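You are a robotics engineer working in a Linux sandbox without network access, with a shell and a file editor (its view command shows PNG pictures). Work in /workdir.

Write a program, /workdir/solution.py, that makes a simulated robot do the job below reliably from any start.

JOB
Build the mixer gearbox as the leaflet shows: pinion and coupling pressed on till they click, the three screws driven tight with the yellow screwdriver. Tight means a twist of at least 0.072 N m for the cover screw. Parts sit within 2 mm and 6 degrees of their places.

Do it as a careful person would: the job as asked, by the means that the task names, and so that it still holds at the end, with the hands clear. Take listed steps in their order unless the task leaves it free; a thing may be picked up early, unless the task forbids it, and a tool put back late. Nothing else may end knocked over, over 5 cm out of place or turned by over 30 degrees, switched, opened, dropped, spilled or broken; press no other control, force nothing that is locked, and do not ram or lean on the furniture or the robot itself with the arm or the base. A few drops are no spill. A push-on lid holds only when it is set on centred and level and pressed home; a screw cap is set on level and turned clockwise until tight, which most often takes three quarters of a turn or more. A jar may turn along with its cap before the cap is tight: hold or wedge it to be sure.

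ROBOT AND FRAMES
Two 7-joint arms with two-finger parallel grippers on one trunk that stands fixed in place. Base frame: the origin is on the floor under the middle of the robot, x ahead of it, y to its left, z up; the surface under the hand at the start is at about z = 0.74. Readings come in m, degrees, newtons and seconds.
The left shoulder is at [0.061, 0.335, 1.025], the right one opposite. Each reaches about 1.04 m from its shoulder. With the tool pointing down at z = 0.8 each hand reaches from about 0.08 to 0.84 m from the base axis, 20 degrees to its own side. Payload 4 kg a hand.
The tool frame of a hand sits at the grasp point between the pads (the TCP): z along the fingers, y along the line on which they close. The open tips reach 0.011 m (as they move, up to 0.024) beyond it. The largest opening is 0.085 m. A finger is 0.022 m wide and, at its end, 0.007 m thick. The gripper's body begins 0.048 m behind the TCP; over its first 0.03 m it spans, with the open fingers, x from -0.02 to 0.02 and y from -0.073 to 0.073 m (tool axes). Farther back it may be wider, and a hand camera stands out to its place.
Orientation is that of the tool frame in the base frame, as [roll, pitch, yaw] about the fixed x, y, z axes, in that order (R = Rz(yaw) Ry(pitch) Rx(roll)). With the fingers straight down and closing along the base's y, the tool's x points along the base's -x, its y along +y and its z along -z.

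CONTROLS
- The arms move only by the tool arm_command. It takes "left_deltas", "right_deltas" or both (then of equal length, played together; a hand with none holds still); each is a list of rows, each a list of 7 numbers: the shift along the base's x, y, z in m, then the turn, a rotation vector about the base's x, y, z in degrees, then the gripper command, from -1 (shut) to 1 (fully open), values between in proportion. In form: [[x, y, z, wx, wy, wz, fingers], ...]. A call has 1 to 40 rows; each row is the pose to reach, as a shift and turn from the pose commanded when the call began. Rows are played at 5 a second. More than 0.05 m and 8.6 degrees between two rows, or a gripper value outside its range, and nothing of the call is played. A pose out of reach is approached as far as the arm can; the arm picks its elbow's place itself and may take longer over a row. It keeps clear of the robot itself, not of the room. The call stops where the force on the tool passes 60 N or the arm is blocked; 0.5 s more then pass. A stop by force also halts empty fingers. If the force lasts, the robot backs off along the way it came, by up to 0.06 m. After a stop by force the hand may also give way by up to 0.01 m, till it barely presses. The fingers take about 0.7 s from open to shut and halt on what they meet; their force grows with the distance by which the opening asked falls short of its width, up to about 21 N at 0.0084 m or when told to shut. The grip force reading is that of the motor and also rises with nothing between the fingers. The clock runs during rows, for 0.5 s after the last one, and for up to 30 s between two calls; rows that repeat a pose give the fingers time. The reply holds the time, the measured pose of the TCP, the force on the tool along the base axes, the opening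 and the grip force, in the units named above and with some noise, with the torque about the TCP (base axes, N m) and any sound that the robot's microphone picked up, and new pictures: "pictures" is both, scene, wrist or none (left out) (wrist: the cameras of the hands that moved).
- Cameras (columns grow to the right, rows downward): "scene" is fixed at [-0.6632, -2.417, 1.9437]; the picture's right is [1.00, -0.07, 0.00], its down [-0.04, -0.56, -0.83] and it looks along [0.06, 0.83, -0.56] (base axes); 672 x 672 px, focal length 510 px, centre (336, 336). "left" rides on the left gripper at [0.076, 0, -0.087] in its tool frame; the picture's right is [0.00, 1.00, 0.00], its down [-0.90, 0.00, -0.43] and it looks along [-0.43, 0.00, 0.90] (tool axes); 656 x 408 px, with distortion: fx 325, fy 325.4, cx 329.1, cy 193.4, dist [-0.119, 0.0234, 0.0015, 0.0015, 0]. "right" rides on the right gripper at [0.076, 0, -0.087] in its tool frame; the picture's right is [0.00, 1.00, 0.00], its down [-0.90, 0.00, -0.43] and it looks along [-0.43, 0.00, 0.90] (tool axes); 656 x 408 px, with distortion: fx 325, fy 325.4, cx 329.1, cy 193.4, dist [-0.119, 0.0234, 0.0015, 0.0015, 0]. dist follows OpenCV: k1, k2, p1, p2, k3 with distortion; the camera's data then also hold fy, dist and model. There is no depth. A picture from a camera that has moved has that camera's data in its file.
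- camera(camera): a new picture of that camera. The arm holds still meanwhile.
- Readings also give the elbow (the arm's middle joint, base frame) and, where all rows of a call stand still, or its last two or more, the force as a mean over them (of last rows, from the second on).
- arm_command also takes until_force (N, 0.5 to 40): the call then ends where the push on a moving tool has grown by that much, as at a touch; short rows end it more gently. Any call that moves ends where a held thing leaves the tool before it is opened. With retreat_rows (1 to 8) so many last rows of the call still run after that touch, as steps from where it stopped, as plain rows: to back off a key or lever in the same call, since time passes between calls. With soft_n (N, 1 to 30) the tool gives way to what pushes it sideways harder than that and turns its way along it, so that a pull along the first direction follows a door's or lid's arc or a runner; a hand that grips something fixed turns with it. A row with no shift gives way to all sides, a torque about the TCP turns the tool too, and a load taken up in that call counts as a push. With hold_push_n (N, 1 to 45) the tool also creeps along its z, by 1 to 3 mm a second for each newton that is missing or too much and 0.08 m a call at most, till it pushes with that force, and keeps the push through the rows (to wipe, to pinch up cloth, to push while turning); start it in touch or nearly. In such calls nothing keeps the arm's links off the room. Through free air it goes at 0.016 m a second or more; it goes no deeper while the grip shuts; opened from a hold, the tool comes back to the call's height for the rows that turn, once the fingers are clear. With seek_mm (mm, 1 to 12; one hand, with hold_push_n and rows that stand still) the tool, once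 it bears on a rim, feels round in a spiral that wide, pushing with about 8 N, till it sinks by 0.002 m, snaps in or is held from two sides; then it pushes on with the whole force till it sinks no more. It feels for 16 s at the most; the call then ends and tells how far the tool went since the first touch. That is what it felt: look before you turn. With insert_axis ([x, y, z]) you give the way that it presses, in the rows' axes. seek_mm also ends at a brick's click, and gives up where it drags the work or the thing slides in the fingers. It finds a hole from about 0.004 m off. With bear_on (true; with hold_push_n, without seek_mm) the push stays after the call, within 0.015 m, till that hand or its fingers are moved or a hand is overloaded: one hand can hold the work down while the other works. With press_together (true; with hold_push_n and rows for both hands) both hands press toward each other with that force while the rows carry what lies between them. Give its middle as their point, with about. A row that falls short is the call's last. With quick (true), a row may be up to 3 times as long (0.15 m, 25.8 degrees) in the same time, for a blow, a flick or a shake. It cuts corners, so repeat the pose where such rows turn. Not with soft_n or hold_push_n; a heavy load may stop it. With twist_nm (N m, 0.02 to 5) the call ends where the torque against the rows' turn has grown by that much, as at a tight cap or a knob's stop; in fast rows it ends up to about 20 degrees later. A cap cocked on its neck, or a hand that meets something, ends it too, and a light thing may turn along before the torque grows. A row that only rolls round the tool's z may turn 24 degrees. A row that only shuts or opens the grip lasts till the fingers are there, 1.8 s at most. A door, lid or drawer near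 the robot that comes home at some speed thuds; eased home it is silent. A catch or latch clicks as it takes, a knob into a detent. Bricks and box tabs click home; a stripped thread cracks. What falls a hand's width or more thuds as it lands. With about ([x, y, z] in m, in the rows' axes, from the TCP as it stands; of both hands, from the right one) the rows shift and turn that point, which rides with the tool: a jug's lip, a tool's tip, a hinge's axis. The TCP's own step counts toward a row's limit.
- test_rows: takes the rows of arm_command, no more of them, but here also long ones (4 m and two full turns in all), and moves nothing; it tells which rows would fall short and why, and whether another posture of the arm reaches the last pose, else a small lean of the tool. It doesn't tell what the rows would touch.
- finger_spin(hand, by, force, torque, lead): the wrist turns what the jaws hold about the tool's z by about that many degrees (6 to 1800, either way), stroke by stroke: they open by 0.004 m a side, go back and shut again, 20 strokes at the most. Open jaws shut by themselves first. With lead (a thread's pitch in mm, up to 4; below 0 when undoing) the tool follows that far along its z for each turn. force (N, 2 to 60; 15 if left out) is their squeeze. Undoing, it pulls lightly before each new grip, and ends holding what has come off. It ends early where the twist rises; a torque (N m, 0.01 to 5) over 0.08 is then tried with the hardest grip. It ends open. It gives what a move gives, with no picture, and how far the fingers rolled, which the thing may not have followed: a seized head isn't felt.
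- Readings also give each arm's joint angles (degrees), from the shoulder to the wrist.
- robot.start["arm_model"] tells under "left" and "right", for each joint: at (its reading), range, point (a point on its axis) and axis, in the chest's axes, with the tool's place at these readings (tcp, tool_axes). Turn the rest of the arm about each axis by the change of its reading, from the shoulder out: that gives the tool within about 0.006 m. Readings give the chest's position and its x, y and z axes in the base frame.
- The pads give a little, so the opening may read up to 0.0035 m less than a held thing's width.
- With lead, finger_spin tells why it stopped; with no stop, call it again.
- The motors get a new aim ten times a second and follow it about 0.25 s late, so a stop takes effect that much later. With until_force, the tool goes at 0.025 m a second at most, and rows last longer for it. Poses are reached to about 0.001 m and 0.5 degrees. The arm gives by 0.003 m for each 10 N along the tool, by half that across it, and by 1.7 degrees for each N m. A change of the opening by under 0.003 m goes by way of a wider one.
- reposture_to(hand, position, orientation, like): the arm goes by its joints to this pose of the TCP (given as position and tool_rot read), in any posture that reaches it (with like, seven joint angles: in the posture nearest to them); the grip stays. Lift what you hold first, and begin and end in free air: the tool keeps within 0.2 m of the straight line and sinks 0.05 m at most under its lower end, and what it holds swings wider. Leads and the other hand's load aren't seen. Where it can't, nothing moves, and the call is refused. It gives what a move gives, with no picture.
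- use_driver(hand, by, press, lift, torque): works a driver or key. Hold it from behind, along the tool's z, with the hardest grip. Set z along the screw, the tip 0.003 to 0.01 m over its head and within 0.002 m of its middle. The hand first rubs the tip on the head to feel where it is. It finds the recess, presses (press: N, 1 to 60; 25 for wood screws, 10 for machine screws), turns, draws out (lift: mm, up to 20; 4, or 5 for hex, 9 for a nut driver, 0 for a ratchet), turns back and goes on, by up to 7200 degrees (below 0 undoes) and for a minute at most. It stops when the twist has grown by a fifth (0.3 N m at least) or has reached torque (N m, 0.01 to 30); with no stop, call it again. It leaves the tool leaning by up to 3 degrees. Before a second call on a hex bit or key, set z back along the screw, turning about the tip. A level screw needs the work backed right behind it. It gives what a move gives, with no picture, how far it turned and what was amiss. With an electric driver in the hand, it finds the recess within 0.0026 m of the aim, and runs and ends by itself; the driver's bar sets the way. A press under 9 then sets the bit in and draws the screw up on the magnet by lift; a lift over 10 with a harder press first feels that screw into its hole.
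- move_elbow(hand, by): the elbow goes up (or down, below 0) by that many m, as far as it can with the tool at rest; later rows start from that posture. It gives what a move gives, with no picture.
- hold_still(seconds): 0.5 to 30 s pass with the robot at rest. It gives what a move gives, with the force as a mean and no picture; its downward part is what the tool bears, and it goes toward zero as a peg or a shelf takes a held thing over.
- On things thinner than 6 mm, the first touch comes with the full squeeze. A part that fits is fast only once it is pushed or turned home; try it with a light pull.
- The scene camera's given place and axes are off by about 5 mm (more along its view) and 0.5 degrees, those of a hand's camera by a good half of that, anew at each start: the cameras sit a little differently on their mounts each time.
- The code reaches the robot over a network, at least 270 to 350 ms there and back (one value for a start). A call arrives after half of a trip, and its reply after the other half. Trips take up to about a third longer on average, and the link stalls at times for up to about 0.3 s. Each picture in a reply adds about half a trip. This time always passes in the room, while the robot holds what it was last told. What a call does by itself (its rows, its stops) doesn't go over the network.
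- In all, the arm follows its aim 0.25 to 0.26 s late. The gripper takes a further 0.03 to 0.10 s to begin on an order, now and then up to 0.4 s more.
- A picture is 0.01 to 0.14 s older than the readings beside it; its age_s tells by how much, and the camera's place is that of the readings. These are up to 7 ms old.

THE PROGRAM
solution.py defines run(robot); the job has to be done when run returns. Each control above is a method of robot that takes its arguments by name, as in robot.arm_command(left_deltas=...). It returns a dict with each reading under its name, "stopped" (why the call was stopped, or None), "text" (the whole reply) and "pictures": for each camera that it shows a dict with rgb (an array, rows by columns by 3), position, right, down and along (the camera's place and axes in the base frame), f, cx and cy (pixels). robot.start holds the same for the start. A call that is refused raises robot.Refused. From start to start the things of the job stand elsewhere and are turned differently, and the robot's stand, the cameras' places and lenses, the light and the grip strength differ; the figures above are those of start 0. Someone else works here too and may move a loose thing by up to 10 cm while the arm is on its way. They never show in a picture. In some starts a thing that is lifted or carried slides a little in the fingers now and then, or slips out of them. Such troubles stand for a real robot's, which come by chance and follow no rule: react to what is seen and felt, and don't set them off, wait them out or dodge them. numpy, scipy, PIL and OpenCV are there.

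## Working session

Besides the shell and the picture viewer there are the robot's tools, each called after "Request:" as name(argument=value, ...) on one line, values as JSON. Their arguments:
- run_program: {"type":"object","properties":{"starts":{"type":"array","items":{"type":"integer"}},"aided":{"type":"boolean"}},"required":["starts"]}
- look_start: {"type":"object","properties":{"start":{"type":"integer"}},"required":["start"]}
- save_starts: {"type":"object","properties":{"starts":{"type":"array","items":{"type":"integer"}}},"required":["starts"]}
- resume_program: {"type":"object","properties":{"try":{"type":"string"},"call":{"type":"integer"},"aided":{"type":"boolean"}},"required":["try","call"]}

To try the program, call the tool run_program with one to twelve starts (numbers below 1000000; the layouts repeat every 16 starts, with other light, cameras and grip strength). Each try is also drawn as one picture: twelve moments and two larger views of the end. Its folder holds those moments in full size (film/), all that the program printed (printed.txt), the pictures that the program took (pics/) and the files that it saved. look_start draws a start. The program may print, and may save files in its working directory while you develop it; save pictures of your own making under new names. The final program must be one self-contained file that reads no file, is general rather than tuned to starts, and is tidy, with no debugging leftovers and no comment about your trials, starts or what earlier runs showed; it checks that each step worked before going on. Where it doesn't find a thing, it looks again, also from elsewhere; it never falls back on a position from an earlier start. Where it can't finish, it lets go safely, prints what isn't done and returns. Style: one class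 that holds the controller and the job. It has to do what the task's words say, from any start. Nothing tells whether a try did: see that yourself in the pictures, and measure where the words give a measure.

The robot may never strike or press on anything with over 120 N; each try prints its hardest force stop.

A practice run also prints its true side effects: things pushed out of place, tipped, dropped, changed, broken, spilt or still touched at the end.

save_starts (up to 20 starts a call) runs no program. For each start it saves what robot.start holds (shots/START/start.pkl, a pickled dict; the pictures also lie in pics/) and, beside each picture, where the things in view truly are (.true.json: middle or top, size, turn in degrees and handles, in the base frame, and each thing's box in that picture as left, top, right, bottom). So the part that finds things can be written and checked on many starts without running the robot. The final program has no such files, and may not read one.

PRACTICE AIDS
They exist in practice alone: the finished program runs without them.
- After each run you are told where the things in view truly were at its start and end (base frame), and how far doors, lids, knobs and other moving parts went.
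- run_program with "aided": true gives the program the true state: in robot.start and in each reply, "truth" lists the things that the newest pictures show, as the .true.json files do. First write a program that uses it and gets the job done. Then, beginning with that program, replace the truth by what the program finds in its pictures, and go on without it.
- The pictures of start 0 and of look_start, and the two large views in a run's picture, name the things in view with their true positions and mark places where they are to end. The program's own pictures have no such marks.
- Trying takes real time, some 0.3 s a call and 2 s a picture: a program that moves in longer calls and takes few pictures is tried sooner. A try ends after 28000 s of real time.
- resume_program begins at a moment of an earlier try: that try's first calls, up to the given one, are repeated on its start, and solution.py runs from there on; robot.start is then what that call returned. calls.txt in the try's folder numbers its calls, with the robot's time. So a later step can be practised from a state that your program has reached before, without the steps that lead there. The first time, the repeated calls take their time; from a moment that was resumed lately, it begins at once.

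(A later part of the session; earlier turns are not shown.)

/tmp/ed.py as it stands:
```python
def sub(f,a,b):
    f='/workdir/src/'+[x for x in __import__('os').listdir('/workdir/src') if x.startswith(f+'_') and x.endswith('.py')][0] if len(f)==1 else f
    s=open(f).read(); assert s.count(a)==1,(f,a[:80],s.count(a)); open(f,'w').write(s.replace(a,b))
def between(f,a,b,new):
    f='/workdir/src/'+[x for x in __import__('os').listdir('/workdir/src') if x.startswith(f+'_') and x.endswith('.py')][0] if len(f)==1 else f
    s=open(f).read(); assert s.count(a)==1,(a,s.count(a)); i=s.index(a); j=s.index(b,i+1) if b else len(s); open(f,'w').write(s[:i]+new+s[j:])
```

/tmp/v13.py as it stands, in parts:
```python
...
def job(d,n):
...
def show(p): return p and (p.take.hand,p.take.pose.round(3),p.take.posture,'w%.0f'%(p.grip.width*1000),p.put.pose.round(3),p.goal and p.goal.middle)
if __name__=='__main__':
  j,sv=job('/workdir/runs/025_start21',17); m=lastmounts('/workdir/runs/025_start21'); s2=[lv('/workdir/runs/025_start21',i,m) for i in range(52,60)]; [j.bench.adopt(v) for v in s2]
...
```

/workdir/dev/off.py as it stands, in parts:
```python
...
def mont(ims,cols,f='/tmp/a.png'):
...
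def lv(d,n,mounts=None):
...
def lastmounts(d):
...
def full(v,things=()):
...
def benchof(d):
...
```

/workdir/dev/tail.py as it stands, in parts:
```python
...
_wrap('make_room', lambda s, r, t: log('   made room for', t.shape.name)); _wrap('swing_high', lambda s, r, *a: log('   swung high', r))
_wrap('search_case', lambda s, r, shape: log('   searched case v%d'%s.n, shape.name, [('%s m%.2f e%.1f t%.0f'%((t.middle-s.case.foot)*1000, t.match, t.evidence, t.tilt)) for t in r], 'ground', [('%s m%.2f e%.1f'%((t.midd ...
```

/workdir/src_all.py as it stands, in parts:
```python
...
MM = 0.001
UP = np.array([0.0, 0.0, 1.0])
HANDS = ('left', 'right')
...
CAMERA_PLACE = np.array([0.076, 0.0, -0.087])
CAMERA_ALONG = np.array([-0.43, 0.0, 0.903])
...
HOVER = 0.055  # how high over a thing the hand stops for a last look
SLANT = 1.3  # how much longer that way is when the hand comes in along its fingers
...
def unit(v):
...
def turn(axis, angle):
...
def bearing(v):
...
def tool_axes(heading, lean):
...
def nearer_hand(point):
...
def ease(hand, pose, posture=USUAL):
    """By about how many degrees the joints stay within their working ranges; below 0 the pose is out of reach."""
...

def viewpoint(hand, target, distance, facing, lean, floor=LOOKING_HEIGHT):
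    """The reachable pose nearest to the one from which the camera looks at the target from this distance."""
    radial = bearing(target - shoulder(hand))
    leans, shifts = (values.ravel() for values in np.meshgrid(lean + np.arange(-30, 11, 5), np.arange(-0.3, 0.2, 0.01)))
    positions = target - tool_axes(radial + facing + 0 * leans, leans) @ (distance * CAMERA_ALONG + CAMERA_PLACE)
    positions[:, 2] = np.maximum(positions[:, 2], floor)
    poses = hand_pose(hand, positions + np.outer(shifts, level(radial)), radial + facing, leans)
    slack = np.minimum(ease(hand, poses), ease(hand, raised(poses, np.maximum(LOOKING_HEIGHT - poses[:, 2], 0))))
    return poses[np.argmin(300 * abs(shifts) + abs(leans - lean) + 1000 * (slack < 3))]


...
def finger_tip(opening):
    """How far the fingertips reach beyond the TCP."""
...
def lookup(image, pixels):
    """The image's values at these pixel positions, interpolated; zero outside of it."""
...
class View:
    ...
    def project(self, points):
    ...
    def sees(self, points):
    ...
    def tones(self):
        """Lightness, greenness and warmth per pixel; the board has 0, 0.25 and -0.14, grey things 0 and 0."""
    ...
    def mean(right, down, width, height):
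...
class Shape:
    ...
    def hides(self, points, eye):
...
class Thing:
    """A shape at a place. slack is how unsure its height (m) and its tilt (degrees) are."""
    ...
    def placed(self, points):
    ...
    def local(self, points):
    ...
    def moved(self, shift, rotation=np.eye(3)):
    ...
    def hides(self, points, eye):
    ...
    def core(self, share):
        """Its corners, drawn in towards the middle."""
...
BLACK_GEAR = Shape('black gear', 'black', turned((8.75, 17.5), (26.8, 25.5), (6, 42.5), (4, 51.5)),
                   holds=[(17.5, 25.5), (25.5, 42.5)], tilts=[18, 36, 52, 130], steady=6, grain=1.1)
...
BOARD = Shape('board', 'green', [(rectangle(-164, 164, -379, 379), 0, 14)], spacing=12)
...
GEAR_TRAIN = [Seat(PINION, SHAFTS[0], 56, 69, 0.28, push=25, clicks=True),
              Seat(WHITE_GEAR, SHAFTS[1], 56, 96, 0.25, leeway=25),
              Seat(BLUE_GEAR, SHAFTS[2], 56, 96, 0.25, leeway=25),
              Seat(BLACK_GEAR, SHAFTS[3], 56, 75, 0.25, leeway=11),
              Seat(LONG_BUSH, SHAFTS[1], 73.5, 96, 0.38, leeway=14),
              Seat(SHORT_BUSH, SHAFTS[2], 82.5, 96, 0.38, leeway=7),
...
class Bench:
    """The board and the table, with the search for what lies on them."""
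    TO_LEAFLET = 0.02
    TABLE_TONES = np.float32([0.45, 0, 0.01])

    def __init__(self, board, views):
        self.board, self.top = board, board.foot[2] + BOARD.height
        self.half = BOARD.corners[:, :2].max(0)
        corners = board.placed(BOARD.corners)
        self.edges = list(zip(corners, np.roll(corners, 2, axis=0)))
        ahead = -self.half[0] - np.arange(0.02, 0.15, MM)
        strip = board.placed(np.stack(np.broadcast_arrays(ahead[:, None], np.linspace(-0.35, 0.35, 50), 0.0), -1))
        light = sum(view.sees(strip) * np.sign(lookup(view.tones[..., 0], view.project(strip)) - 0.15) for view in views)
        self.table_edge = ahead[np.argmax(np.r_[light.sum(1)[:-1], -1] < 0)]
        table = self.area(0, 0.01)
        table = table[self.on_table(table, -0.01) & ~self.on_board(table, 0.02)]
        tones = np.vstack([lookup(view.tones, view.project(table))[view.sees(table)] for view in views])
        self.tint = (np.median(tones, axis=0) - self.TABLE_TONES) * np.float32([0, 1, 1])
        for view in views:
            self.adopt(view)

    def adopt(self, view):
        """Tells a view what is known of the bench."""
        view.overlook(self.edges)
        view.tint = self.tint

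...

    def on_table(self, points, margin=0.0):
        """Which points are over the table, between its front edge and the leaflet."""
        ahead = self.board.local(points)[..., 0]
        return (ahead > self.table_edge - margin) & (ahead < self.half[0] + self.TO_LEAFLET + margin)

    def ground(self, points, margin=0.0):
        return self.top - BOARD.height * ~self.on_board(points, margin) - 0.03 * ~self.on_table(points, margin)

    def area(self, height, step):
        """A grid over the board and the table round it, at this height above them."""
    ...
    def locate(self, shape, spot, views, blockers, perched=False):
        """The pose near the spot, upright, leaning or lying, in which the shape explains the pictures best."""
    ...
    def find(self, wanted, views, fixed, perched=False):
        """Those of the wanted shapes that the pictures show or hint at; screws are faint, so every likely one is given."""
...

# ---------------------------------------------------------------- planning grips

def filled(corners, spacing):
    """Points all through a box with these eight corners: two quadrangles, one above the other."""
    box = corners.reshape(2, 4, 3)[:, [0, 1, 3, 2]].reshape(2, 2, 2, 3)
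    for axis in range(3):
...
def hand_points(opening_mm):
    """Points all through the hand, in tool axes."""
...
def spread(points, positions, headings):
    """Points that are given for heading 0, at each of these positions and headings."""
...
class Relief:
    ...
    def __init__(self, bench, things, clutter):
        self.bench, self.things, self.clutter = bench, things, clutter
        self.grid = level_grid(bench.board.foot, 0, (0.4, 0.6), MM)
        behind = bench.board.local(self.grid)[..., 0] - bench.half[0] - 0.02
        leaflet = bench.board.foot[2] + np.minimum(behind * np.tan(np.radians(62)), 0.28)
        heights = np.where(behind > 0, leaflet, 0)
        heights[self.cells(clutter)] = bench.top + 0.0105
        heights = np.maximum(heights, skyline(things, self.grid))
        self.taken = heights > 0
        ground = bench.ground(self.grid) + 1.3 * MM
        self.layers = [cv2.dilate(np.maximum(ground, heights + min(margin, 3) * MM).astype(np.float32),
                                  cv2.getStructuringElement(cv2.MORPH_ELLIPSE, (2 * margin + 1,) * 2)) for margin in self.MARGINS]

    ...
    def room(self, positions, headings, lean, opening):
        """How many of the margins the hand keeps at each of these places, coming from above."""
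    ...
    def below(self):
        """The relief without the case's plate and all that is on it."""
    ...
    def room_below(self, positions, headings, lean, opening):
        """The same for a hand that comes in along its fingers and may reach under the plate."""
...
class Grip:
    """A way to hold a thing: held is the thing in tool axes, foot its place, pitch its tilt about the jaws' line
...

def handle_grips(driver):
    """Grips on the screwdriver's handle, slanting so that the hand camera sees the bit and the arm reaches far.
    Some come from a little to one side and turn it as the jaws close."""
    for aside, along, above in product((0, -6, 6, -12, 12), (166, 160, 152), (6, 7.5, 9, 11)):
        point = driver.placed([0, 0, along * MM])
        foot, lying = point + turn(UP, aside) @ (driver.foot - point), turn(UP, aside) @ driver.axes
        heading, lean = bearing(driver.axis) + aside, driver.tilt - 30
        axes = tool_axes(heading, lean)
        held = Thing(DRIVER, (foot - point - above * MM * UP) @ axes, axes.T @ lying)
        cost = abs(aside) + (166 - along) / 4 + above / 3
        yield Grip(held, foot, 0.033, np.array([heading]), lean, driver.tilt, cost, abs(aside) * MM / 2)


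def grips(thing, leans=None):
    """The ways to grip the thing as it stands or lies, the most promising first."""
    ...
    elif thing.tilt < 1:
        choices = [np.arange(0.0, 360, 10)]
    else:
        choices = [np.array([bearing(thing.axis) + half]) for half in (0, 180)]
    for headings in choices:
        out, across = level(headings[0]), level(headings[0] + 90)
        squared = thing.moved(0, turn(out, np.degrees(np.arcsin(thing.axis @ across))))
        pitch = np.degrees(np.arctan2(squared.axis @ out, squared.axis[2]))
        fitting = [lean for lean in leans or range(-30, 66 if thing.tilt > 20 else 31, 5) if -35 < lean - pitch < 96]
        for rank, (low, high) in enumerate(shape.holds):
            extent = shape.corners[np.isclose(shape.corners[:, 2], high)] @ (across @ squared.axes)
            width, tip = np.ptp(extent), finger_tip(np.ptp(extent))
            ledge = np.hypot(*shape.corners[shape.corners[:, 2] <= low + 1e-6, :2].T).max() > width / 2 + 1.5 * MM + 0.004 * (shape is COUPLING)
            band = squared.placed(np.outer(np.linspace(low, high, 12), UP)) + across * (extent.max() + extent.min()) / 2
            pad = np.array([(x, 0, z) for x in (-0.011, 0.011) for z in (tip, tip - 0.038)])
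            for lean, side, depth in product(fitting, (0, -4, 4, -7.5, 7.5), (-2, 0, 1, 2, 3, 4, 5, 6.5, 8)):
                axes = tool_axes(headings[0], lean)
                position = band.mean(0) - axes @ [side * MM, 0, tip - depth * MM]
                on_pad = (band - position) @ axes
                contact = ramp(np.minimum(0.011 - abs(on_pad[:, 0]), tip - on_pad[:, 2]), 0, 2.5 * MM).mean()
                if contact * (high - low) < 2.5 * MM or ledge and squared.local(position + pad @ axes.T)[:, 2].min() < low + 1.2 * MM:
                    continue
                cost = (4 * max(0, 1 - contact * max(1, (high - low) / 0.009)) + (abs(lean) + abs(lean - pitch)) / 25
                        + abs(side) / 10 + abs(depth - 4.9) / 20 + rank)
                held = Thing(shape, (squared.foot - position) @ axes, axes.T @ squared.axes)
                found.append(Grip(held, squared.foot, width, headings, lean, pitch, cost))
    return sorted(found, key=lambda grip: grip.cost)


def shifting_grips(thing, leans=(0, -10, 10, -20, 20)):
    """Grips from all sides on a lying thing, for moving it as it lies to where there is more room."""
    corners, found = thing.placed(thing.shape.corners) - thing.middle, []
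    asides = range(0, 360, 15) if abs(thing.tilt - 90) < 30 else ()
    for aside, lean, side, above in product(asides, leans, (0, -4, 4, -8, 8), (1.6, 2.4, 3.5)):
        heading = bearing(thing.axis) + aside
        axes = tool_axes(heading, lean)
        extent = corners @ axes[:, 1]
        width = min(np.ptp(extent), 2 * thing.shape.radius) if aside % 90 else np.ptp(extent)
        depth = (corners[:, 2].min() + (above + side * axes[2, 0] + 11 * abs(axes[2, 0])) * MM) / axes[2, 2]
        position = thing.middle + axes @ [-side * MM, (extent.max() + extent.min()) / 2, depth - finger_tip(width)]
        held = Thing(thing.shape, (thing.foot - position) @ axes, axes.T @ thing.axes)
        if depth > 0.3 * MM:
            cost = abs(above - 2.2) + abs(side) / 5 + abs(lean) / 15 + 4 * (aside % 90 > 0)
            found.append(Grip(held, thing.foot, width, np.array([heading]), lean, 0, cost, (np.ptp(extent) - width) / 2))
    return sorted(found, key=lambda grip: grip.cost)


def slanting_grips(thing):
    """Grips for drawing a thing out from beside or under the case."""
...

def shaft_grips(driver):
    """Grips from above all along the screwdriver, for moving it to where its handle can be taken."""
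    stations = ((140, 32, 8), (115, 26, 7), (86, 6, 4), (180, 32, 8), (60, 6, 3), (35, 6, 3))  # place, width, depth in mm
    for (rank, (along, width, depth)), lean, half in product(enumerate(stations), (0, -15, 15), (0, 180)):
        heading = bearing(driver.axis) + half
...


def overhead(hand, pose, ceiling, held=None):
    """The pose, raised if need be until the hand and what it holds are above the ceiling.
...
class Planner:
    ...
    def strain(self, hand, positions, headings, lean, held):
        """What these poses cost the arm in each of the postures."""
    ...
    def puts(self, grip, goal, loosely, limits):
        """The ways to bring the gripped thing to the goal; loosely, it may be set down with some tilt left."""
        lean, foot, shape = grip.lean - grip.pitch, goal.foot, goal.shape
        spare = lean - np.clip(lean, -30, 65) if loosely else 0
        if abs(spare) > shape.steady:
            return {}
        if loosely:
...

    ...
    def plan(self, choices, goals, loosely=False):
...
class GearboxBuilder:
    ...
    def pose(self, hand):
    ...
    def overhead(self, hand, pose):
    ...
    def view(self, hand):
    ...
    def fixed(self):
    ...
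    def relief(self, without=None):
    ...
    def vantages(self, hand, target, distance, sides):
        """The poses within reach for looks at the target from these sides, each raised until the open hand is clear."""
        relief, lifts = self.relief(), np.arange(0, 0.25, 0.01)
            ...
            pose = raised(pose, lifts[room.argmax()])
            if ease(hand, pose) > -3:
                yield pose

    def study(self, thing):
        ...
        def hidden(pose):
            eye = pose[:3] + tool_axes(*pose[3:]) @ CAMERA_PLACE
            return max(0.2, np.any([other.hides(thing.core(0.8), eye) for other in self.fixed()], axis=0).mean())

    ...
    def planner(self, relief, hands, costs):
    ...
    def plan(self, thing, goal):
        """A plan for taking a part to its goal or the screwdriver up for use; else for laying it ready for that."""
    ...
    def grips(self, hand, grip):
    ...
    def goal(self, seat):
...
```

View /tmp/a.png

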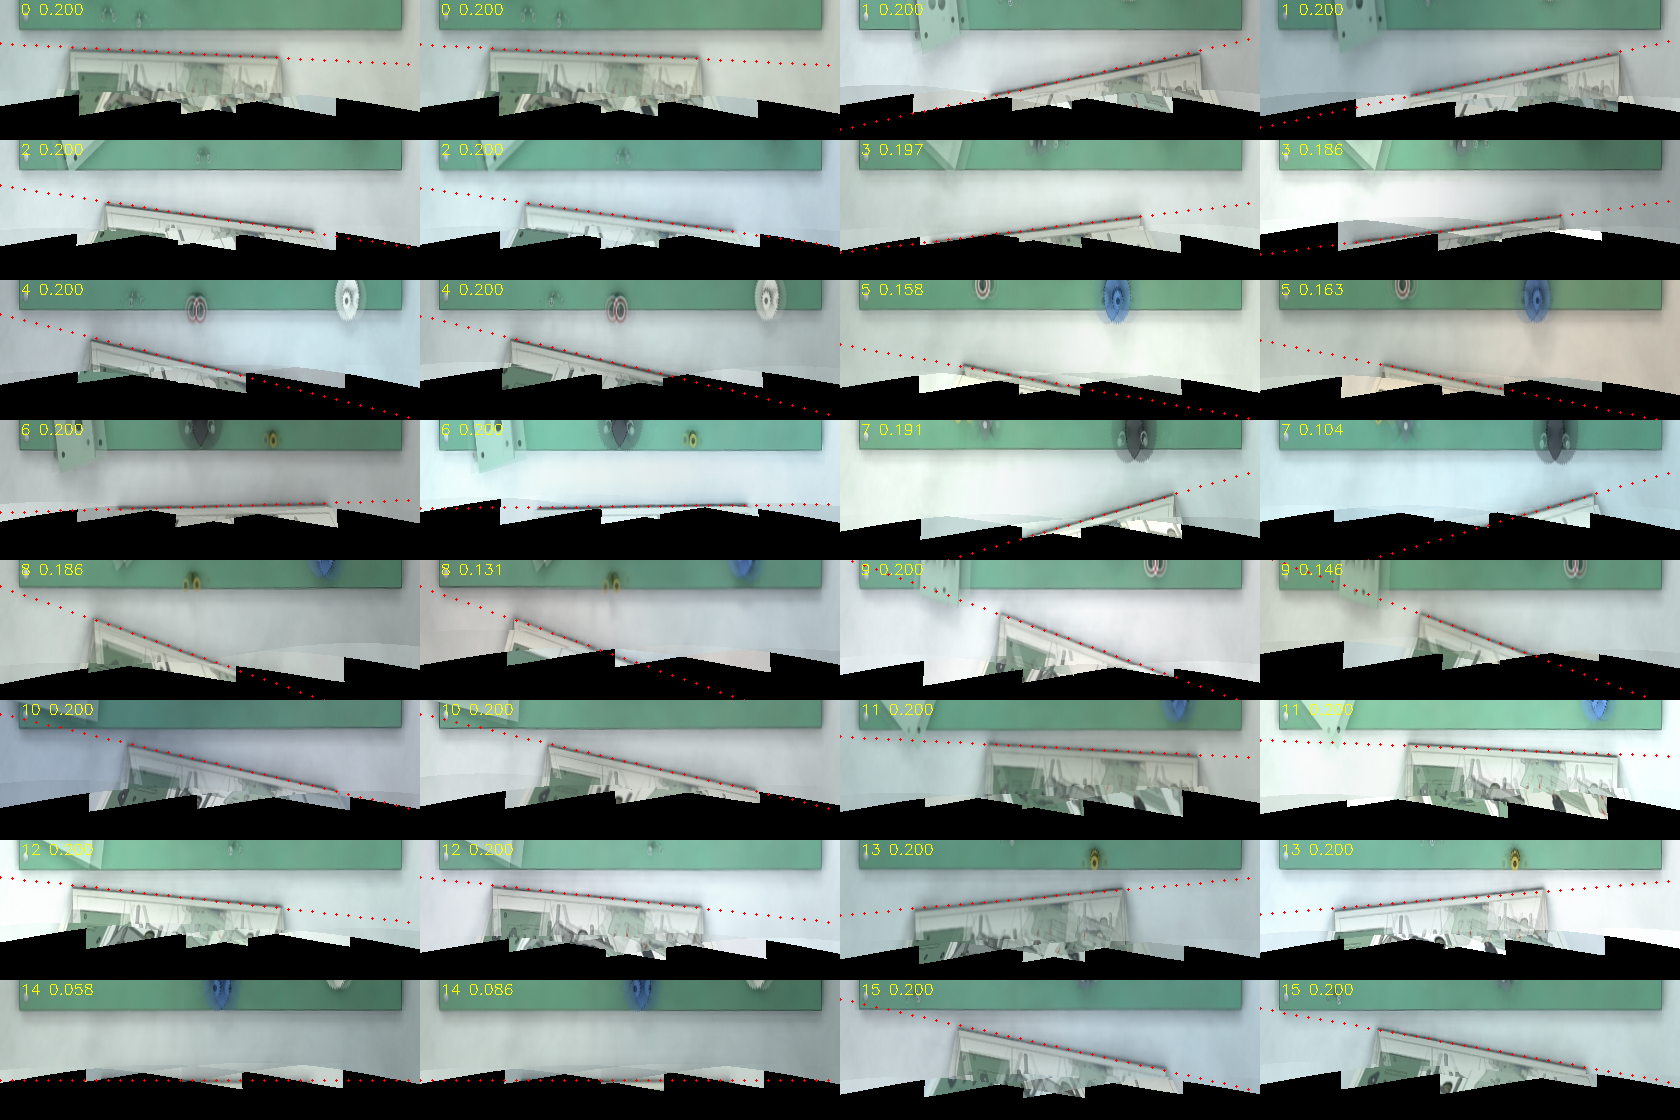

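```bash
cd /workdir; cat > /tmp/e1.py <<'E'
exec(open('/tmp/ed.py').read())
between('e','''    TO_LEAFLET = 0.02
''','''        table = self.area(0, 0.01)''','''    TABLE_TONES = np.float32([0.45, 0, 0.01])

    def __init__(self, board, views):
        self.board, self.top = board, board.foot[2] + BOARD.height
        self.half = BOARD.corners[:, :2].max(0)
        corners = board.placed(BOARD.corners)
        self.edges = list(zip(corners, np.roll(corners, 2, axis=0)))
        self.table_edge, self.leaflet = self.find_table_edge(views), self.find_leaflet(views)
''')
sub('e','''    def adopt(self, view):''','''    def strips(self, views, ahead, aside):
        """The table's lightness at these places of the board's frame, in each view; not a number where it is not seen."""
        strip = self.board.placed(np.stack(np.broadcast_arrays(ahead[:, None], aside, 0.0), -1))
        return np.array([np.where(view.sees(strip), lookup(view.tones[..., 0], view.project(strip)), np.nan) for view in views])

    def find_table_edge(self, views):
        ahead = -self.half[0] - np.arange(0.02, 0.15, MM)
        light = np.nansum(np.sign(self.strips(views, ahead, np.linspace(-0.35, 0.35, 50)) - 0.15), axis=(0, 2))
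        return ahead[np.argmax(np.r_[light[:-1], -1] < 0)]

    def find_leaflet(self, views):
        """Slope and offset, in the board's frame, of the dark line along which the leaflet stands on the table."""
        ahead, aside = self.half[0] + np.arange(0.012, 0.13, MM), np.arange(-0.4, 0.4, 0.005)
        light = self.strips(views, ahead, aside)
        dark = np.nan_to_num(np.minimum(light[:, :-8], light[:, 8:]) - light[:, 4:-4]).clip(0, 0.25).max(0)
        lines = np.array(list(product(np.arange(-0.25, 0.25, 0.005), ahead)))
        cells = np.broadcast_arrays(np.arange(len(aside)), (lines[:, :1] * aside + lines[:, 1:] - ahead[4]) / MM)
        darkness = lookup(dark, np.stack(cells, -1)).mean(1)
        return lines[darkness.argmax()] if darkness.max() > 0.02 else np.zeros(2)

    def adopt(self, view):''')
between('e','''    def on_table(self, points''','''    def ground(''','''    def past_leaflet(self, points):
        """How far the points lie behind the foot of the leaflet, or behind the strip of table that is of concern."""
        ahead, aside, _ = np.moveaxis(self.board.local(points), -1, 0)
        return ahead - np.clip(np.polyval(self.leaflet, aside) - 6 * MM, self.half[0] + 0.02, self.half[0] + 0.06)

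    def on_table(self, points, margin=0.0):
        """Which points are over the table, between its front edge and the leaflet."""
        return (self.board.local(points)[..., 0] > self.table_edge - margin) & (self.past_leaflet(points) < margin)

''')
sub('f','''bench.board.local(self.grid)[..., 0] - bench.half[0] - 0.02''','''bench.past_leaflet(self.grid)''')
# upside-down things
sub('f','''        fitting = [lean for lean in leans or range(-30, 66 if thing.tilt > 20 else 31, 5) if -35 < lean - pitch < 96]''',
'''        fitting = [lean for lean in leans or range(-30, 66 if thing.tilt > 20 else 31, 5)
                   if -35 < lean - pitch < 96 or pitch < -UPSIDE_DOWN and lean < -15]''')
sub('f','''    asides = range(0, 360, 15) if abs(thing.tilt - 90) < 30 else ()''','''    asides = range(0, 360, 15 if abs(thing.tilt - 90) < 30 else 180) if thing.tilt > 20 else ()''')
sub('f','''"""Grips from all sides on a lying thing, for moving it as it lies to where there is more room."""''','''"""Grips on a fallen thing, for moving it as it lies to where there is more room."""''')
sub('f','''        if abs(spare) > shape.steady:''','''        if abs(spare) > shape.steady and grip.pitch > -UPSIDE_DOWN:''')
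sub('f','''        """The ways to bring the gripped thing to the goal; loosely, it may be set down with some tilt left."""''',
'''        """The ways to bring the gripped thing to the goal. Loosely, it may be set down with some tilt left, and a thing
        that lay upside down is turned over as far as the hand can."""''')
sub('f','''# ---------------------------------------------------------------- planning grips
''','''# ---------------------------------------------------------------- planning grips

UPSIDE_DOWN = 115  # the tilt from which a thing cannot be stood up in one go

''')
sub('g','''        """The poses within reach for looks at the target from these sides, each raised until the open hand is clear."""''',
'''        """The poses within reach that show the target from these sides, each raised until the open hand is clear."""''')
sub('g','''            if ease(hand, pose) > -3:
                yield pose''','''            eye, sight = camera_at(pose)
            if min(ease(hand, pose), ease(hand, overhead(hand, pose, self.ceiling))) > -3 and unit(target - eye) @ sight > 0.9:
                yield pose''')
sub('g','''            eye = pose[:3] + tool_axes(*pose[3:]) @ CAMERA_PLACE
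            return max(0.2, np.any([other.hides(thing.core(0.8), eye) for other in self.fixed()], axis=0).mean())''',
'''            return max(0.2, np.any([other.hides(thing.core(0.8), camera_at(pose)[0]) for other in self.fixed()], axis=0).mean())''')
sub('a','''def viewpoint(''','''def camera_at(pose):
    """Where the hand's camera is and which way it looks."""
    axes = tool_axes(*pose[3:])
    return pose[:3] + axes @ CAMERA_PLACE, axes @ CAMERA_ALONG


def viewpoint(''')
E
python /tmp/e1.py; cat > /tmp/a4.py <<'E'
exec(open('/tmp/v13.py').read().split("if __name__")[0])
seen=Counter()
for d in sorted(glob.glob('/workdir/runs/02[2-9]_start*'))[::-1]:
    s=int(d.split('start')[1])
    if seen[s%16]>=2 or not glob.glob(d+'/v_017*'): continue
    t0=time.time(); sv,case,b=benchof(d); seen[s%16]+=1
    print(s,s%16,'%.0f %.3f edge %.0f'%((b.leaflet[1]-.164)*1000,b.leaflet[0],b.table_edge*1000),'%.1f'%(time.time()-t0),flush=True)
E
python /tmp/a4.py | sort -k2,2n > /tmp/a4.txt &
cat > /tmp/a5.py <<'E'
exec(open('/tmp/v13.py').read().split("if __name__")[0])
for d,ns,p in (('runs/029_start51',(54,55,56),(162.5,15.4,7.3)),('runs/029_start63',(47,),(-31.5,-5.3,21))):
    j,sv=job(d,ns[0]); m=lastmounts(d); vs=[lv(d,n,m) for n in ns]; [j.bench.adopt(v) for v in vs]
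    s2=[lv(d,n,m) for n in range(39,47)] if len(ns)==1 else [lv(d,n,m) for n in range(36,44)]; [j.bench.adopt(v) for v in s2]
    j.loose=[t for t in j.loose if t.shape is not BLACK_GEAR]
    print([('%s m%.2f e%.1f t%.0f'%(((f.middle-j.case.foot)*1000).round(1),f.match,f.evidence,f.tilt)) for f in j.bench.find([BLACK_GEAR],s2,j.fixed()+j.loose)])
    f=j.bench.locate(BLACK_GEAR,j.case.foot+np.array(p)*MM,vs,j.fixed()+j.loose); print((f.middle-j.case.foot)*1000,f.axis,f.tilt,f.match,f.evidence)
    h=nearer_hand(f.middle); D=.15+2*f.shape.extent
    for sides,dd in ((j.SIDES,D),(j.LOW_SIDES,D+.04)):
      for side in sides:
        for q in j.vantages(h,f.middle,dd,[side]): print('   ',side,q.round(3),np.any([o.hides(f.core(.8),camera_at(q)[0]) for o in j.fixed()],axis=0).mean())
    for g in (f,f.moved(np.array([-.1,0,0])) if len(ns)==1 else None):
      if g is None: continue
      t0=time.time()
      try: pl=j.plan(g,j.goal(GEAR_TRAIN[3])); print(show(pl),pl.take.slanting,pl.grip.pitch,time.time()-t0)
      except Crowded as e: print(e,time.time()-t0)
E
python /tmp/a5.py; wait; cat /tmp/a4.txt
```

```text
['[169.1  13.   10.5] m0.53 e13.9 t44']
[169.1972  12.7501  10.5719] [ 0.5247 -0.4665  0.7121] 44.59406352824503 0.49773342793143777 15.058535739201982
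    (180, 20) [  0.791  -0.094   0.88  198.272  20.   ] 0.0
    (45, -40) [  0.753  -0.2     0.856  63.272 -40.   ] 0.0
    (315, -40) [  0.697  -0.031   0.856 333.272 -40.   ] 0.0
    (80, -40) [  0.724  -0.247   0.856  98.272 -40.   ] 0.0
    (280, -40) [  0.645  -0.011   0.856 298.272 -40.   ] 0.0
there is no way to grip the black gear 6.772490739822388
['[-31.5  -5.3  21.1] m0.38 e5.9 t136']
[-33.4986  -9.8784  20.4181] [-0.6534 -0.3333 -0.6797] 132.82249510193 0.45839664909661443 6.113375694162759
    (100, 0) [  0.668  -0.127   0.89  120.675   0.   ] 1.0
    (180, 20) [  0.638  -0.117   0.89  200.675  20.   ] 0.9722222222222222
    (260, 0) [  0.653  -0.09    0.89  280.675   0.   ] 0.7824074074074074
    (45, -40) [  0.605  -0.225   0.867  65.675 -40.   ] 0.1527777777777778
    (315, -40) [  0.542  -0.058   0.867 335.675 -40.   ] 0.0
    (110, -30) [  0.677  -0.19    0.904 130.675 -20.   ] 1.0
    (250, -30) [  0.619  -0.037   0.904 270.675 -20.   ] 0.6481481481481481
    (80, -40) [  0.681  -0.234   0.867 100.675 -40.   ] 0.9074074074074074
    (280, -40) [  0.593  -0.001   0.867 300.675 -40.   ] 0.12037037037037036
there is no way to grip the black gear 2.2741973400115967
('left', array([  0.553,  -0.112,   0.791,  27.025, -30.   ]), (0, False), 'w54', array([  0.567,  -0.085,   0.783, 220.   ,  65.   ]), array([ 0.5671, -0.0841,  0.7801])) False -132.82249510193 1.6488502025604248
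48 0 30 0.015 edge -205 0.7
48 0 30 0.015 edge -205 0.9
33 1 59 -0.100 edge -205 0.9
49 1 58 -0.095 edge -204 0.8
34 2 53 0.065 edge -204 0.9
50 2 53 0.065 edge -204 1.0
35 3 63 -0.060 edge -204 1.2
51 3 63 -0.055 edge -205 1.0
20 4 62 0.110 edge -204 0.8
36 4 62 0.110 edge -204 1.1
21 5 78 0.100 edge -205 0.9
37 5 78 0.100 edge -205 1.0
22 6 61 -0.010 edge -204 1.2
38 6 61 -0.010 edge -205 1.1
39 7 83 -0.130 edge -205 0.7
55 7 84 -0.135 edge -204 0.9
24 8 77 0.185 edge -205 1.0
40 8 76 0.180 edge -205 1.1
25 9 48 0.180 edge -205 0.8
9 9 48 0.185 edge -205 1.0
26 10 38 0.105 edge -205 0.8
58 10 38 0.105 edge -205 0.9
11 11 23 0.030 edge -204 0.9
27 11 23 0.030 edge -205 0.8
28 12 35 0.045 edge -205 1.0
44 12 35 0.045 edge -205 1.0
29 13 32 -0.050 edge -204 1.2
45 13 32 -0.050 edge -205 0.9
14 14 75 0.000 edge -204 0.9
14 14 75 0.040 edge -204 1.0
47 15 42 0.100 edge -204 0.9
63 15 42 0.095 edge -205 1.1
```

```bash
cd /workdir; cat > /tmp/e2.py <<'E'
exec(open('/tmp/ed.py').read())
sub('f','''if -35 < lean - pitch < 96 or pitch''','''if (-96 if leans else -35) < lean - pitch < 96 or pitch''')
sub('f','''    corners, found = thing.placed(thing.shape.corners) - thing.middle, []
    asides = range(0, 360, 15 if abs(thing.tilt - 90) < 30 else 180) if thing.tilt > 20 else ()
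''','''    corners = thing.placed(thing.shape.corners) - thing.middle
    found = [replace(grip, pitch=0, cost=grip.cost + 3) for grip in grips(thing, leans) if thing.tilt > 10]
    asides = range(0, 360, 15) if abs(thing.tilt - 90) < 30 else ()
''')
E
python /tmp/e2.py; python /tmp/a5.py | grep -v '^    ('
```

```text
['[169.1  13.   10.5] m0.53 e13.9 t44']
[169.1972  12.7501  10.5719] [ 0.5247 -0.4665  0.7121] 44.59406352824503 0.49773342793143777 15.058535739201982
('left', array([  0.803,  -0.082,   0.776, 138.362,  35.   ]), (0, False), 'w54', array([  0.538,  -0.083,   0.79 , 180.   ,  35.   ]), array([ 0.5287, -0.0832,  0.7792])) True 0 7.137939691543579
['[-31.5  -5.3  21.1] m0.38 e5.9 t136']
[-33.4986  -9.8784  20.4181] [-0.6534 -0.3333 -0.6797] 132.82249510193 0.45839664909661443 6.113375694162759
there is no way to grip the black gear 5.693783283233643
('left', array([  0.553,  -0.112,   0.791,  27.025, -30.   ]), (0, False), 'w54', array([  0.567,  -0.085,   0.783, 220.   ,  65.   ]), array([ 0.5671, -0.0841,  0.7801])) False -132.82249510193 1.9503154754638672
```

```bash
cd /workdir; cat > /tmp/a6.py <<'E'
exec(open('/tmp/v13.py').read().split("if __name__")[0])
d='runs/029_start63'; j,sv=job(d,47); m=lastmounts(d); vs=[lv(d,47,m)]; [j.bench.adopt(v) for v in vs]
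j.loose=[t for t in j.loose if t.shape is not BLACK_GEAR]
f=j.bench.locate(BLACK_GEAR,j.case.foot+np.array((-31.5,-5.3,21))*MM,vs,j.fixed()+j.loose)
R=j.relief(f); P=j.planner(R,dict.fromkeys(HANDS,0),j.POSTURES)
C=Counter()
for g in slanting_grips(f):
    pos=g.foot-tool_axes(g.headings,g.lean)@g.held.foot
    st=[float(P.strain(h,pos,g.headings,g.lean,g.held).min())<99 for h in HANDS]
    o=g.width+.006
    outside=pos-SLANT*HOVER*tool_axes(g.headings,g.lean)[...,2]
    C[(round(g.headings[0]),g.lean,round(g.width*1000),*st,int(R.below.room(pos,g.headings,g.lean,o)[0]),int(R.room(outside,g.headings,g.lean,o)[0]),int(R.room_below(pos,g.headings,g.lean,o)[0]))]+=1
for k in sorted(C): print(k,C[k])
E
python /tmp/a6.py
```

```text
(-153, 45, 12, True, True, 0, 4, 0) 20
(-153, 45, 12, True, True, 4, 4, 0) 8
(-153, 45, 54, True, True, 0, 3, 0) 2
(-153, 45, 54, True, True, 0, 4, 0) 68
(-153, 55, 12, True, False, 0, 4, 0) 16
(-153, 55, 12, True, False, 4, 4, 0) 6
(-153, 55, 54, True, False, 0, 4, 0) 28
(-153, 55, 54, True, True, 0, 4, 0) 40
(-153, 65, 12, True, False, 0, 4, 0) 22
(-153, 65, 54, True, False, 0, 4, 0) 68
```

```bash
cd /workdir; cat >> /tmp/a6.py <<'E'
print()
for g in slanting_grips(f):
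    pos=g.foot-tool_axes(g.headings,g.lean)@g.held.foot; o=g.width+.006
    if g.width<.02 and g.lean==55 and R.below.room(pos,g.headings,g.lean,o)[0]:
        hp=hand_points(round(o/MM)); hp=hp[hp[:,2]>-.18]; pts=spread(hp@tool_axes(0,g.lean).T,pos,g.headings)[0]
        bad=(pts[:,2]>R.bench.top+.044)&(pts[:,2]<R.layers[2][R.cells(pts)])
        print((pos[0]-j.case.foot)*1000,bad.sum(),hp[bad].mean(0)*1000,(pts[bad].mean(0)-j.case.foot)*1000,(pts[bad].max(0)-j.case.foot)*1000)
E
python /tmp/a6.py | tail -7
```

```text
[-57.2099 -21.9731  24.3282] 20 [ 13.44    36.5655 -18.4136] [-47.1645 -57.8967  45.8992] [-44.3757 -48.862   48.6011]
[-57.9396 -22.3453  24.9018] 20 [ 13.58    35.97   -17.1626] [-47.1805 -57.2364  45.87  ] [-44.4832 -47.796   48.8618]
[-58.6693 -22.7175  25.4754] 16 [ 13.65    36.2466 -16.7608] [-47.4555 -57.6872  46.2704] [-45.2129 -50.1928  49.4354]
[-57.2099 -21.9731  24.3282] 20 [ 13.44    36.5655 -18.4136] [-47.1645 -57.8967  45.8992] [-44.3757 -48.862   48.6011]
[-57.9396 -22.3453  24.9018] 20 [ 13.58    35.97   -17.1626] [-47.1805 -57.2364  45.87  ] [-44.4832 -47.796   48.8618]
[-58.6693 -22.7175  25.4754] 16 [ 13.65    36.2466 -16.7608] [-47.4555 -57.6872  46.2704] [-45.2129 -50.1928  49.4354]
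```

```bash
cd /workdir; cat > /tmp/e3.py <<'E'
exec(open('/tmp/ed.py').read())
between('f','''def shifting_grips(''','''def shaft_grips(''','''def lying_grips(thing, leans):
    """Grips from all sides on a lying thing, with the fingertips close to the ground."""
    corners = thing.placed(thing.shape.corners) - thing.middle
    for aside, lean, side, above in product(range(0, 360, 15), leans, (0, -4, 4, -8, 8), (1.6, 2.4, 3.5)):
        heading = bearing(thing.axis) + aside
        axes = tool_axes(heading, lean)
        extent = corners @ axes[:, 1]
        width = min(np.ptp(extent), 2 * thing.shape.radius) if aside % 90 else np.ptp(extent)
        depth = (corners[:, 2].min() + (above + side * axes[2, 0] + 11 * abs(axes[2, 0])) * MM) / axes[2, 2]
        position = thing.middle + axes @ [-side * MM, (extent.max() + extent.min()) / 2, depth - finger_tip(width)]
        held = Thing(thing.shape, (thing.foot - position) @ axes, axes.T @ thing.axes)
        if depth > 0.3 * MM:
            cost = abs(above - 2.2) + abs(side) / 5 + abs(lean) / 15 + 4 * (aside % 90 > 0)
            yield Grip(held, thing.foot, width, np.array([heading]), lean, 0, cost, (np.ptp(extent) - width) / 2)


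def leaning_grips(thing, leans):
    """Grips on a leaning thing that leave its tilt as it is; some come from a little to one side and turn it."""
    for aside in (0, -15, 15):
        for grip in grips(thing.moved(0, turn(UP, aside)), leans):
            yield replace(grip, pitch=0, cost=grip.cost + 3 + abs(aside) / 5, skew=abs(aside) * MM / 6)


def shifting_grips(thing, leans=(0, -10, 10, -20, 20)):
    """Grips on a fallen thing, for moving it as it lies to where there is more room."""
    kind = lying_grips if abs(thing.tilt - 90) < 30 else leaning_grips
    return by_cost(kind(thing, leans)) if thing.tilt > 10 else []


def slanting_grips(thing):
    """Grips for drawing a thing out from beside or under the case, or from far away."""
    leans = range(25, 66, 10)
    return by_cost(replace(grip, slanting=True) for grip in grips(thing, leans) + shifting_grips(thing, leans))


''')
sub('f','''    return sorted(found, key=lambda grip: grip.cost)
''','''    return by_cost(found)
''')
sub('f','''def handle_grips(driver):''','''def by_cost(choices):
    return sorted(choices, key=lambda grip: grip.cost)


def handle_grips(driver):''')
E
python /tmp/e3.py; python /tmp/a5.py | grep -v '^    ('; cat dev/reg.py; cat /tmp/w6.py
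```

```text
['[169.1  13.   10.5] m0.53 e13.9 t44']
[169.1972  12.7501  10.5719] [ 0.5247 -0.4665  0.7121] 44.59406352824503 0.49773342793143777 15.058535739201982
('left', array([  0.803,  -0.082,   0.776, 138.362,  35.   ]), (0, False), 'w54', array([  0.538,  -0.083,   0.79 , 180.   ,  35.   ]), array([ 0.5287, -0.0832,  0.7792])) True 0 6.608000040054321
['[-31.5  -5.3  21.1] m0.38 e5.9 t136']
[-33.4986  -9.8784  20.4181] [-0.6534 -0.3333 -0.6797] 132.82249510193 0.45839664909661443 6.113375694162759
('left', array([  0.633,  -0.115,   0.782, 192.025,  45.   ]), (0, False), 'w12', array([  0.526,  -0.099,   0.782, 200.   ,  45.   ]), array([ 0.5671, -0.0841,  0.7801])) True 0 4.464538812637329
('left', array([  0.553,  -0.112,   0.791,  27.025, -30.   ]), (0, False), 'w54', array([  0.567,  -0.085,   0.783, 220.   ,  65.   ]), array([ 0.5671, -0.0841,  0.7801])) False -132.82249510193 1.3708269596099854
exec(open('/workdir/dev/off.py').read())
import time
cv2.setNumThreads(1)
WANT=[s.shape for s in GEAR_TRAIN+SCREW_SEATS+[COUPLING_SEAT]]+[DRIVER]
SH['cross screwdriver']=DRIVER
only=os.environ.get('ONLY')
for d in sys.argv[1:]:
    sv,case,B=benchof(d); t0=time.time()
    T={}
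    for v in sv:
        for t in v.read.get('truth',[]):
            if t['name'] in SH: T[(t['name'],tuple(np.round(t['centre'],2)))]=t
    if only:
        k=lv(d,17); base=[t for t in k.loose if t.shape is not SCREW]; F=B.find([SCREW],sv,[case]+base); T={a:t for a,t in T.items() if SH[t['name']] is SCREW}
    else: F=B.find(WANT,sv,[case])
    s=d[-11:]+' %.0fs'%(time.time()-t0); used=set()
    for t in T.values():
        c=[f for f in F if f.shape is SH[t['name']] and np.linalg.norm((f.middle-t['centre'])[:2])<.007]
        if not c: s+=' MISSING %s %s'%(t['name'],t['centre'])
        else:
            used.add(id(c[0]))
            if c[0].shape is SCREW or not credible(c[0],1.2): s+=' %s m%.2f e%.1f'%(c[0].shape.name,c[0].match,c[0].evidence)
    for f in F:
        if id(f) not in used: s+=' FALSE %s %s m%.2f e%.1f'%(f.shape.name,(f.middle*1000).round(),f.match,f.evidence)
    print(s,flush=True)
exec(open('/tmp/v13.py').read().split("if __name__")[0])
cv2.setNumThreads(1)
d=sys.argv[1]
j,sv=job(d,17); j.clutter=np.zeros((0,3)); print(j.case.foot)
def lying(shape,p,h):
    t=Thing(shape,p,turn(UP,h)@turn([0,1,0],shape.tilts[0])); t=t.moved(p-t.middle); return t.moved(UP*(j.bench.top-t.placed(shape.corners)[:,2].min()))
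ALL=GEAR_TRAIN+SCREW_SEATS+[COUPLING_SEAT]
for name,n,mk in (('pinion',0,lambda p:Thing(PINION,p,np.eye(3))),('white',1,lambda p:Thing(WHITE_GEAR,p,np.eye(3))),('short',5,lambda p:Thing(SHORT_BUSH,p,np.eye(3))),('bearing',6,lambda p:Thing(BEARING,p,np.eye(3))),('screw up',9,lambda p:Thing(SCREW,p,np.eye(3))),('screw 0',9,lambda p:lying(SCREW,p,0)),('screw 60',9,lambda p:lying(SCREW,p,60)),('coupling',11,lambda p:Thing(COUPLING,p,turn(UP,20)))):
    s='%-9s'%name; j.mounted=[j.goal(q) for q in ALL[:n]]; t0=time.time()
    for side,base,dirn in (('near',(-45,-15),(-1,0)),('far',(45,-15),(1,0)),('end',(0,-85),(0,-1))):
        s+=' %s '%side
        for gap in (-32,-22,-12,-2,8,18,30):
            p=np.array([*j.case.foot[:2]+(np.array(base)+gap*np.array(dirn))*MM,j.bench.top]); t=mk(p); j.loose=[t]
            try: pl=j.plan(t,j.goal(ALL[n])); s+='s' if pl.take.slanting else 'V'
            except Crowded: s+='.'
    print(s,'%.0fs'%(time.time()-t0),flush=True)
```

```bash
cd /workdir; cat > /tmp/a1.py <<'E'
exec(open('/workdir/dev/off.py').read())
d='/workdir/runs/029_start50'; m=lastmounts(d)
ims=[full(lv(d,n,m)) for n in (259,261,264,271)]
mont(ims,2)
v=lv(d,261,m); print(v.read['left_position'],v.read['left_tool_rot'],v.case.foot)
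E
python /tmp/a1.py; grep -n 'grasp l282' -B3 -A4 runs/029_start50/log.txt | cut -c1-250; sed -n '812,824p' runs/029_start50/calls.txt | cut -c1-250
```

```text
[0.6824, 0.0108, 0.9334] [-180.0, 9.9, 74.4] [ 0.69   -0.049   0.7548]
140-   studied v257 screw at [ -3.3  76.5 113.9] was e5.7 t0: m0.32 e4.7 err [ 3.7  6.5 14.7] tilt 0/80 REJECTED
141-   studied v260 screw at [-10.   58.8  98.8] was e4.9 t86: m0.57 e9.9 err [0.  0.  0.4] tilt 81/80 
142-   seen v261 screw m0.49 e4.8 err [0.1 0.3 0.4] tilt 81/80
143:   grasp l282/-10 w 5.3/8.1 open 22 held [-0.6 -0.  26.2] plan [-0.2 -0.  26.4] q [ 30  65  42  23 -47  98 -91]
144-     #820 t2409 arm_command l {'until_force': 1.5} [546.1   1.5 788.3] F [-0.4, 0.7, 1.1] T [-0.08, 0.05, 0.02] w5.3 q [ 50  57  41  78 -49  64 -67] stopped in row 8 (left hand): the force on the tool changed by as much as was asked; the commande
145-   set down l284/-10 [545.8   1.1 783. ]
146-stock river(-130,-266)t86_11 pling(-183,-189)14 screw(-142,55)t76_5 screw(-125,58)5 screw(-117,20)t97_4 screw(-134,-28)t96_3 screw(-162,-58)t85_3
147-   studied v272 screw at [-142.9   55.2    4.3] was e5.3 t76: m0.48 e8.0 err [ 0.4  0.4 -2. ] tilt 76/80 
812 2393.5 s arm_command
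813 2395.4 s arm_command
814 2397.1 s arm_command
815 2399.0 s arm_command
816 2400.9 s arm_command
817 2402.3 s arm_command
818 2405.2 s arm_command
819 2407.1 s arm_command
820 2409.4 s arm_command
821 2410.9 s arm_command
822 2412.8 s arm_command
823 2414.6 s arm_command
824 2416.1 s arm_command
```

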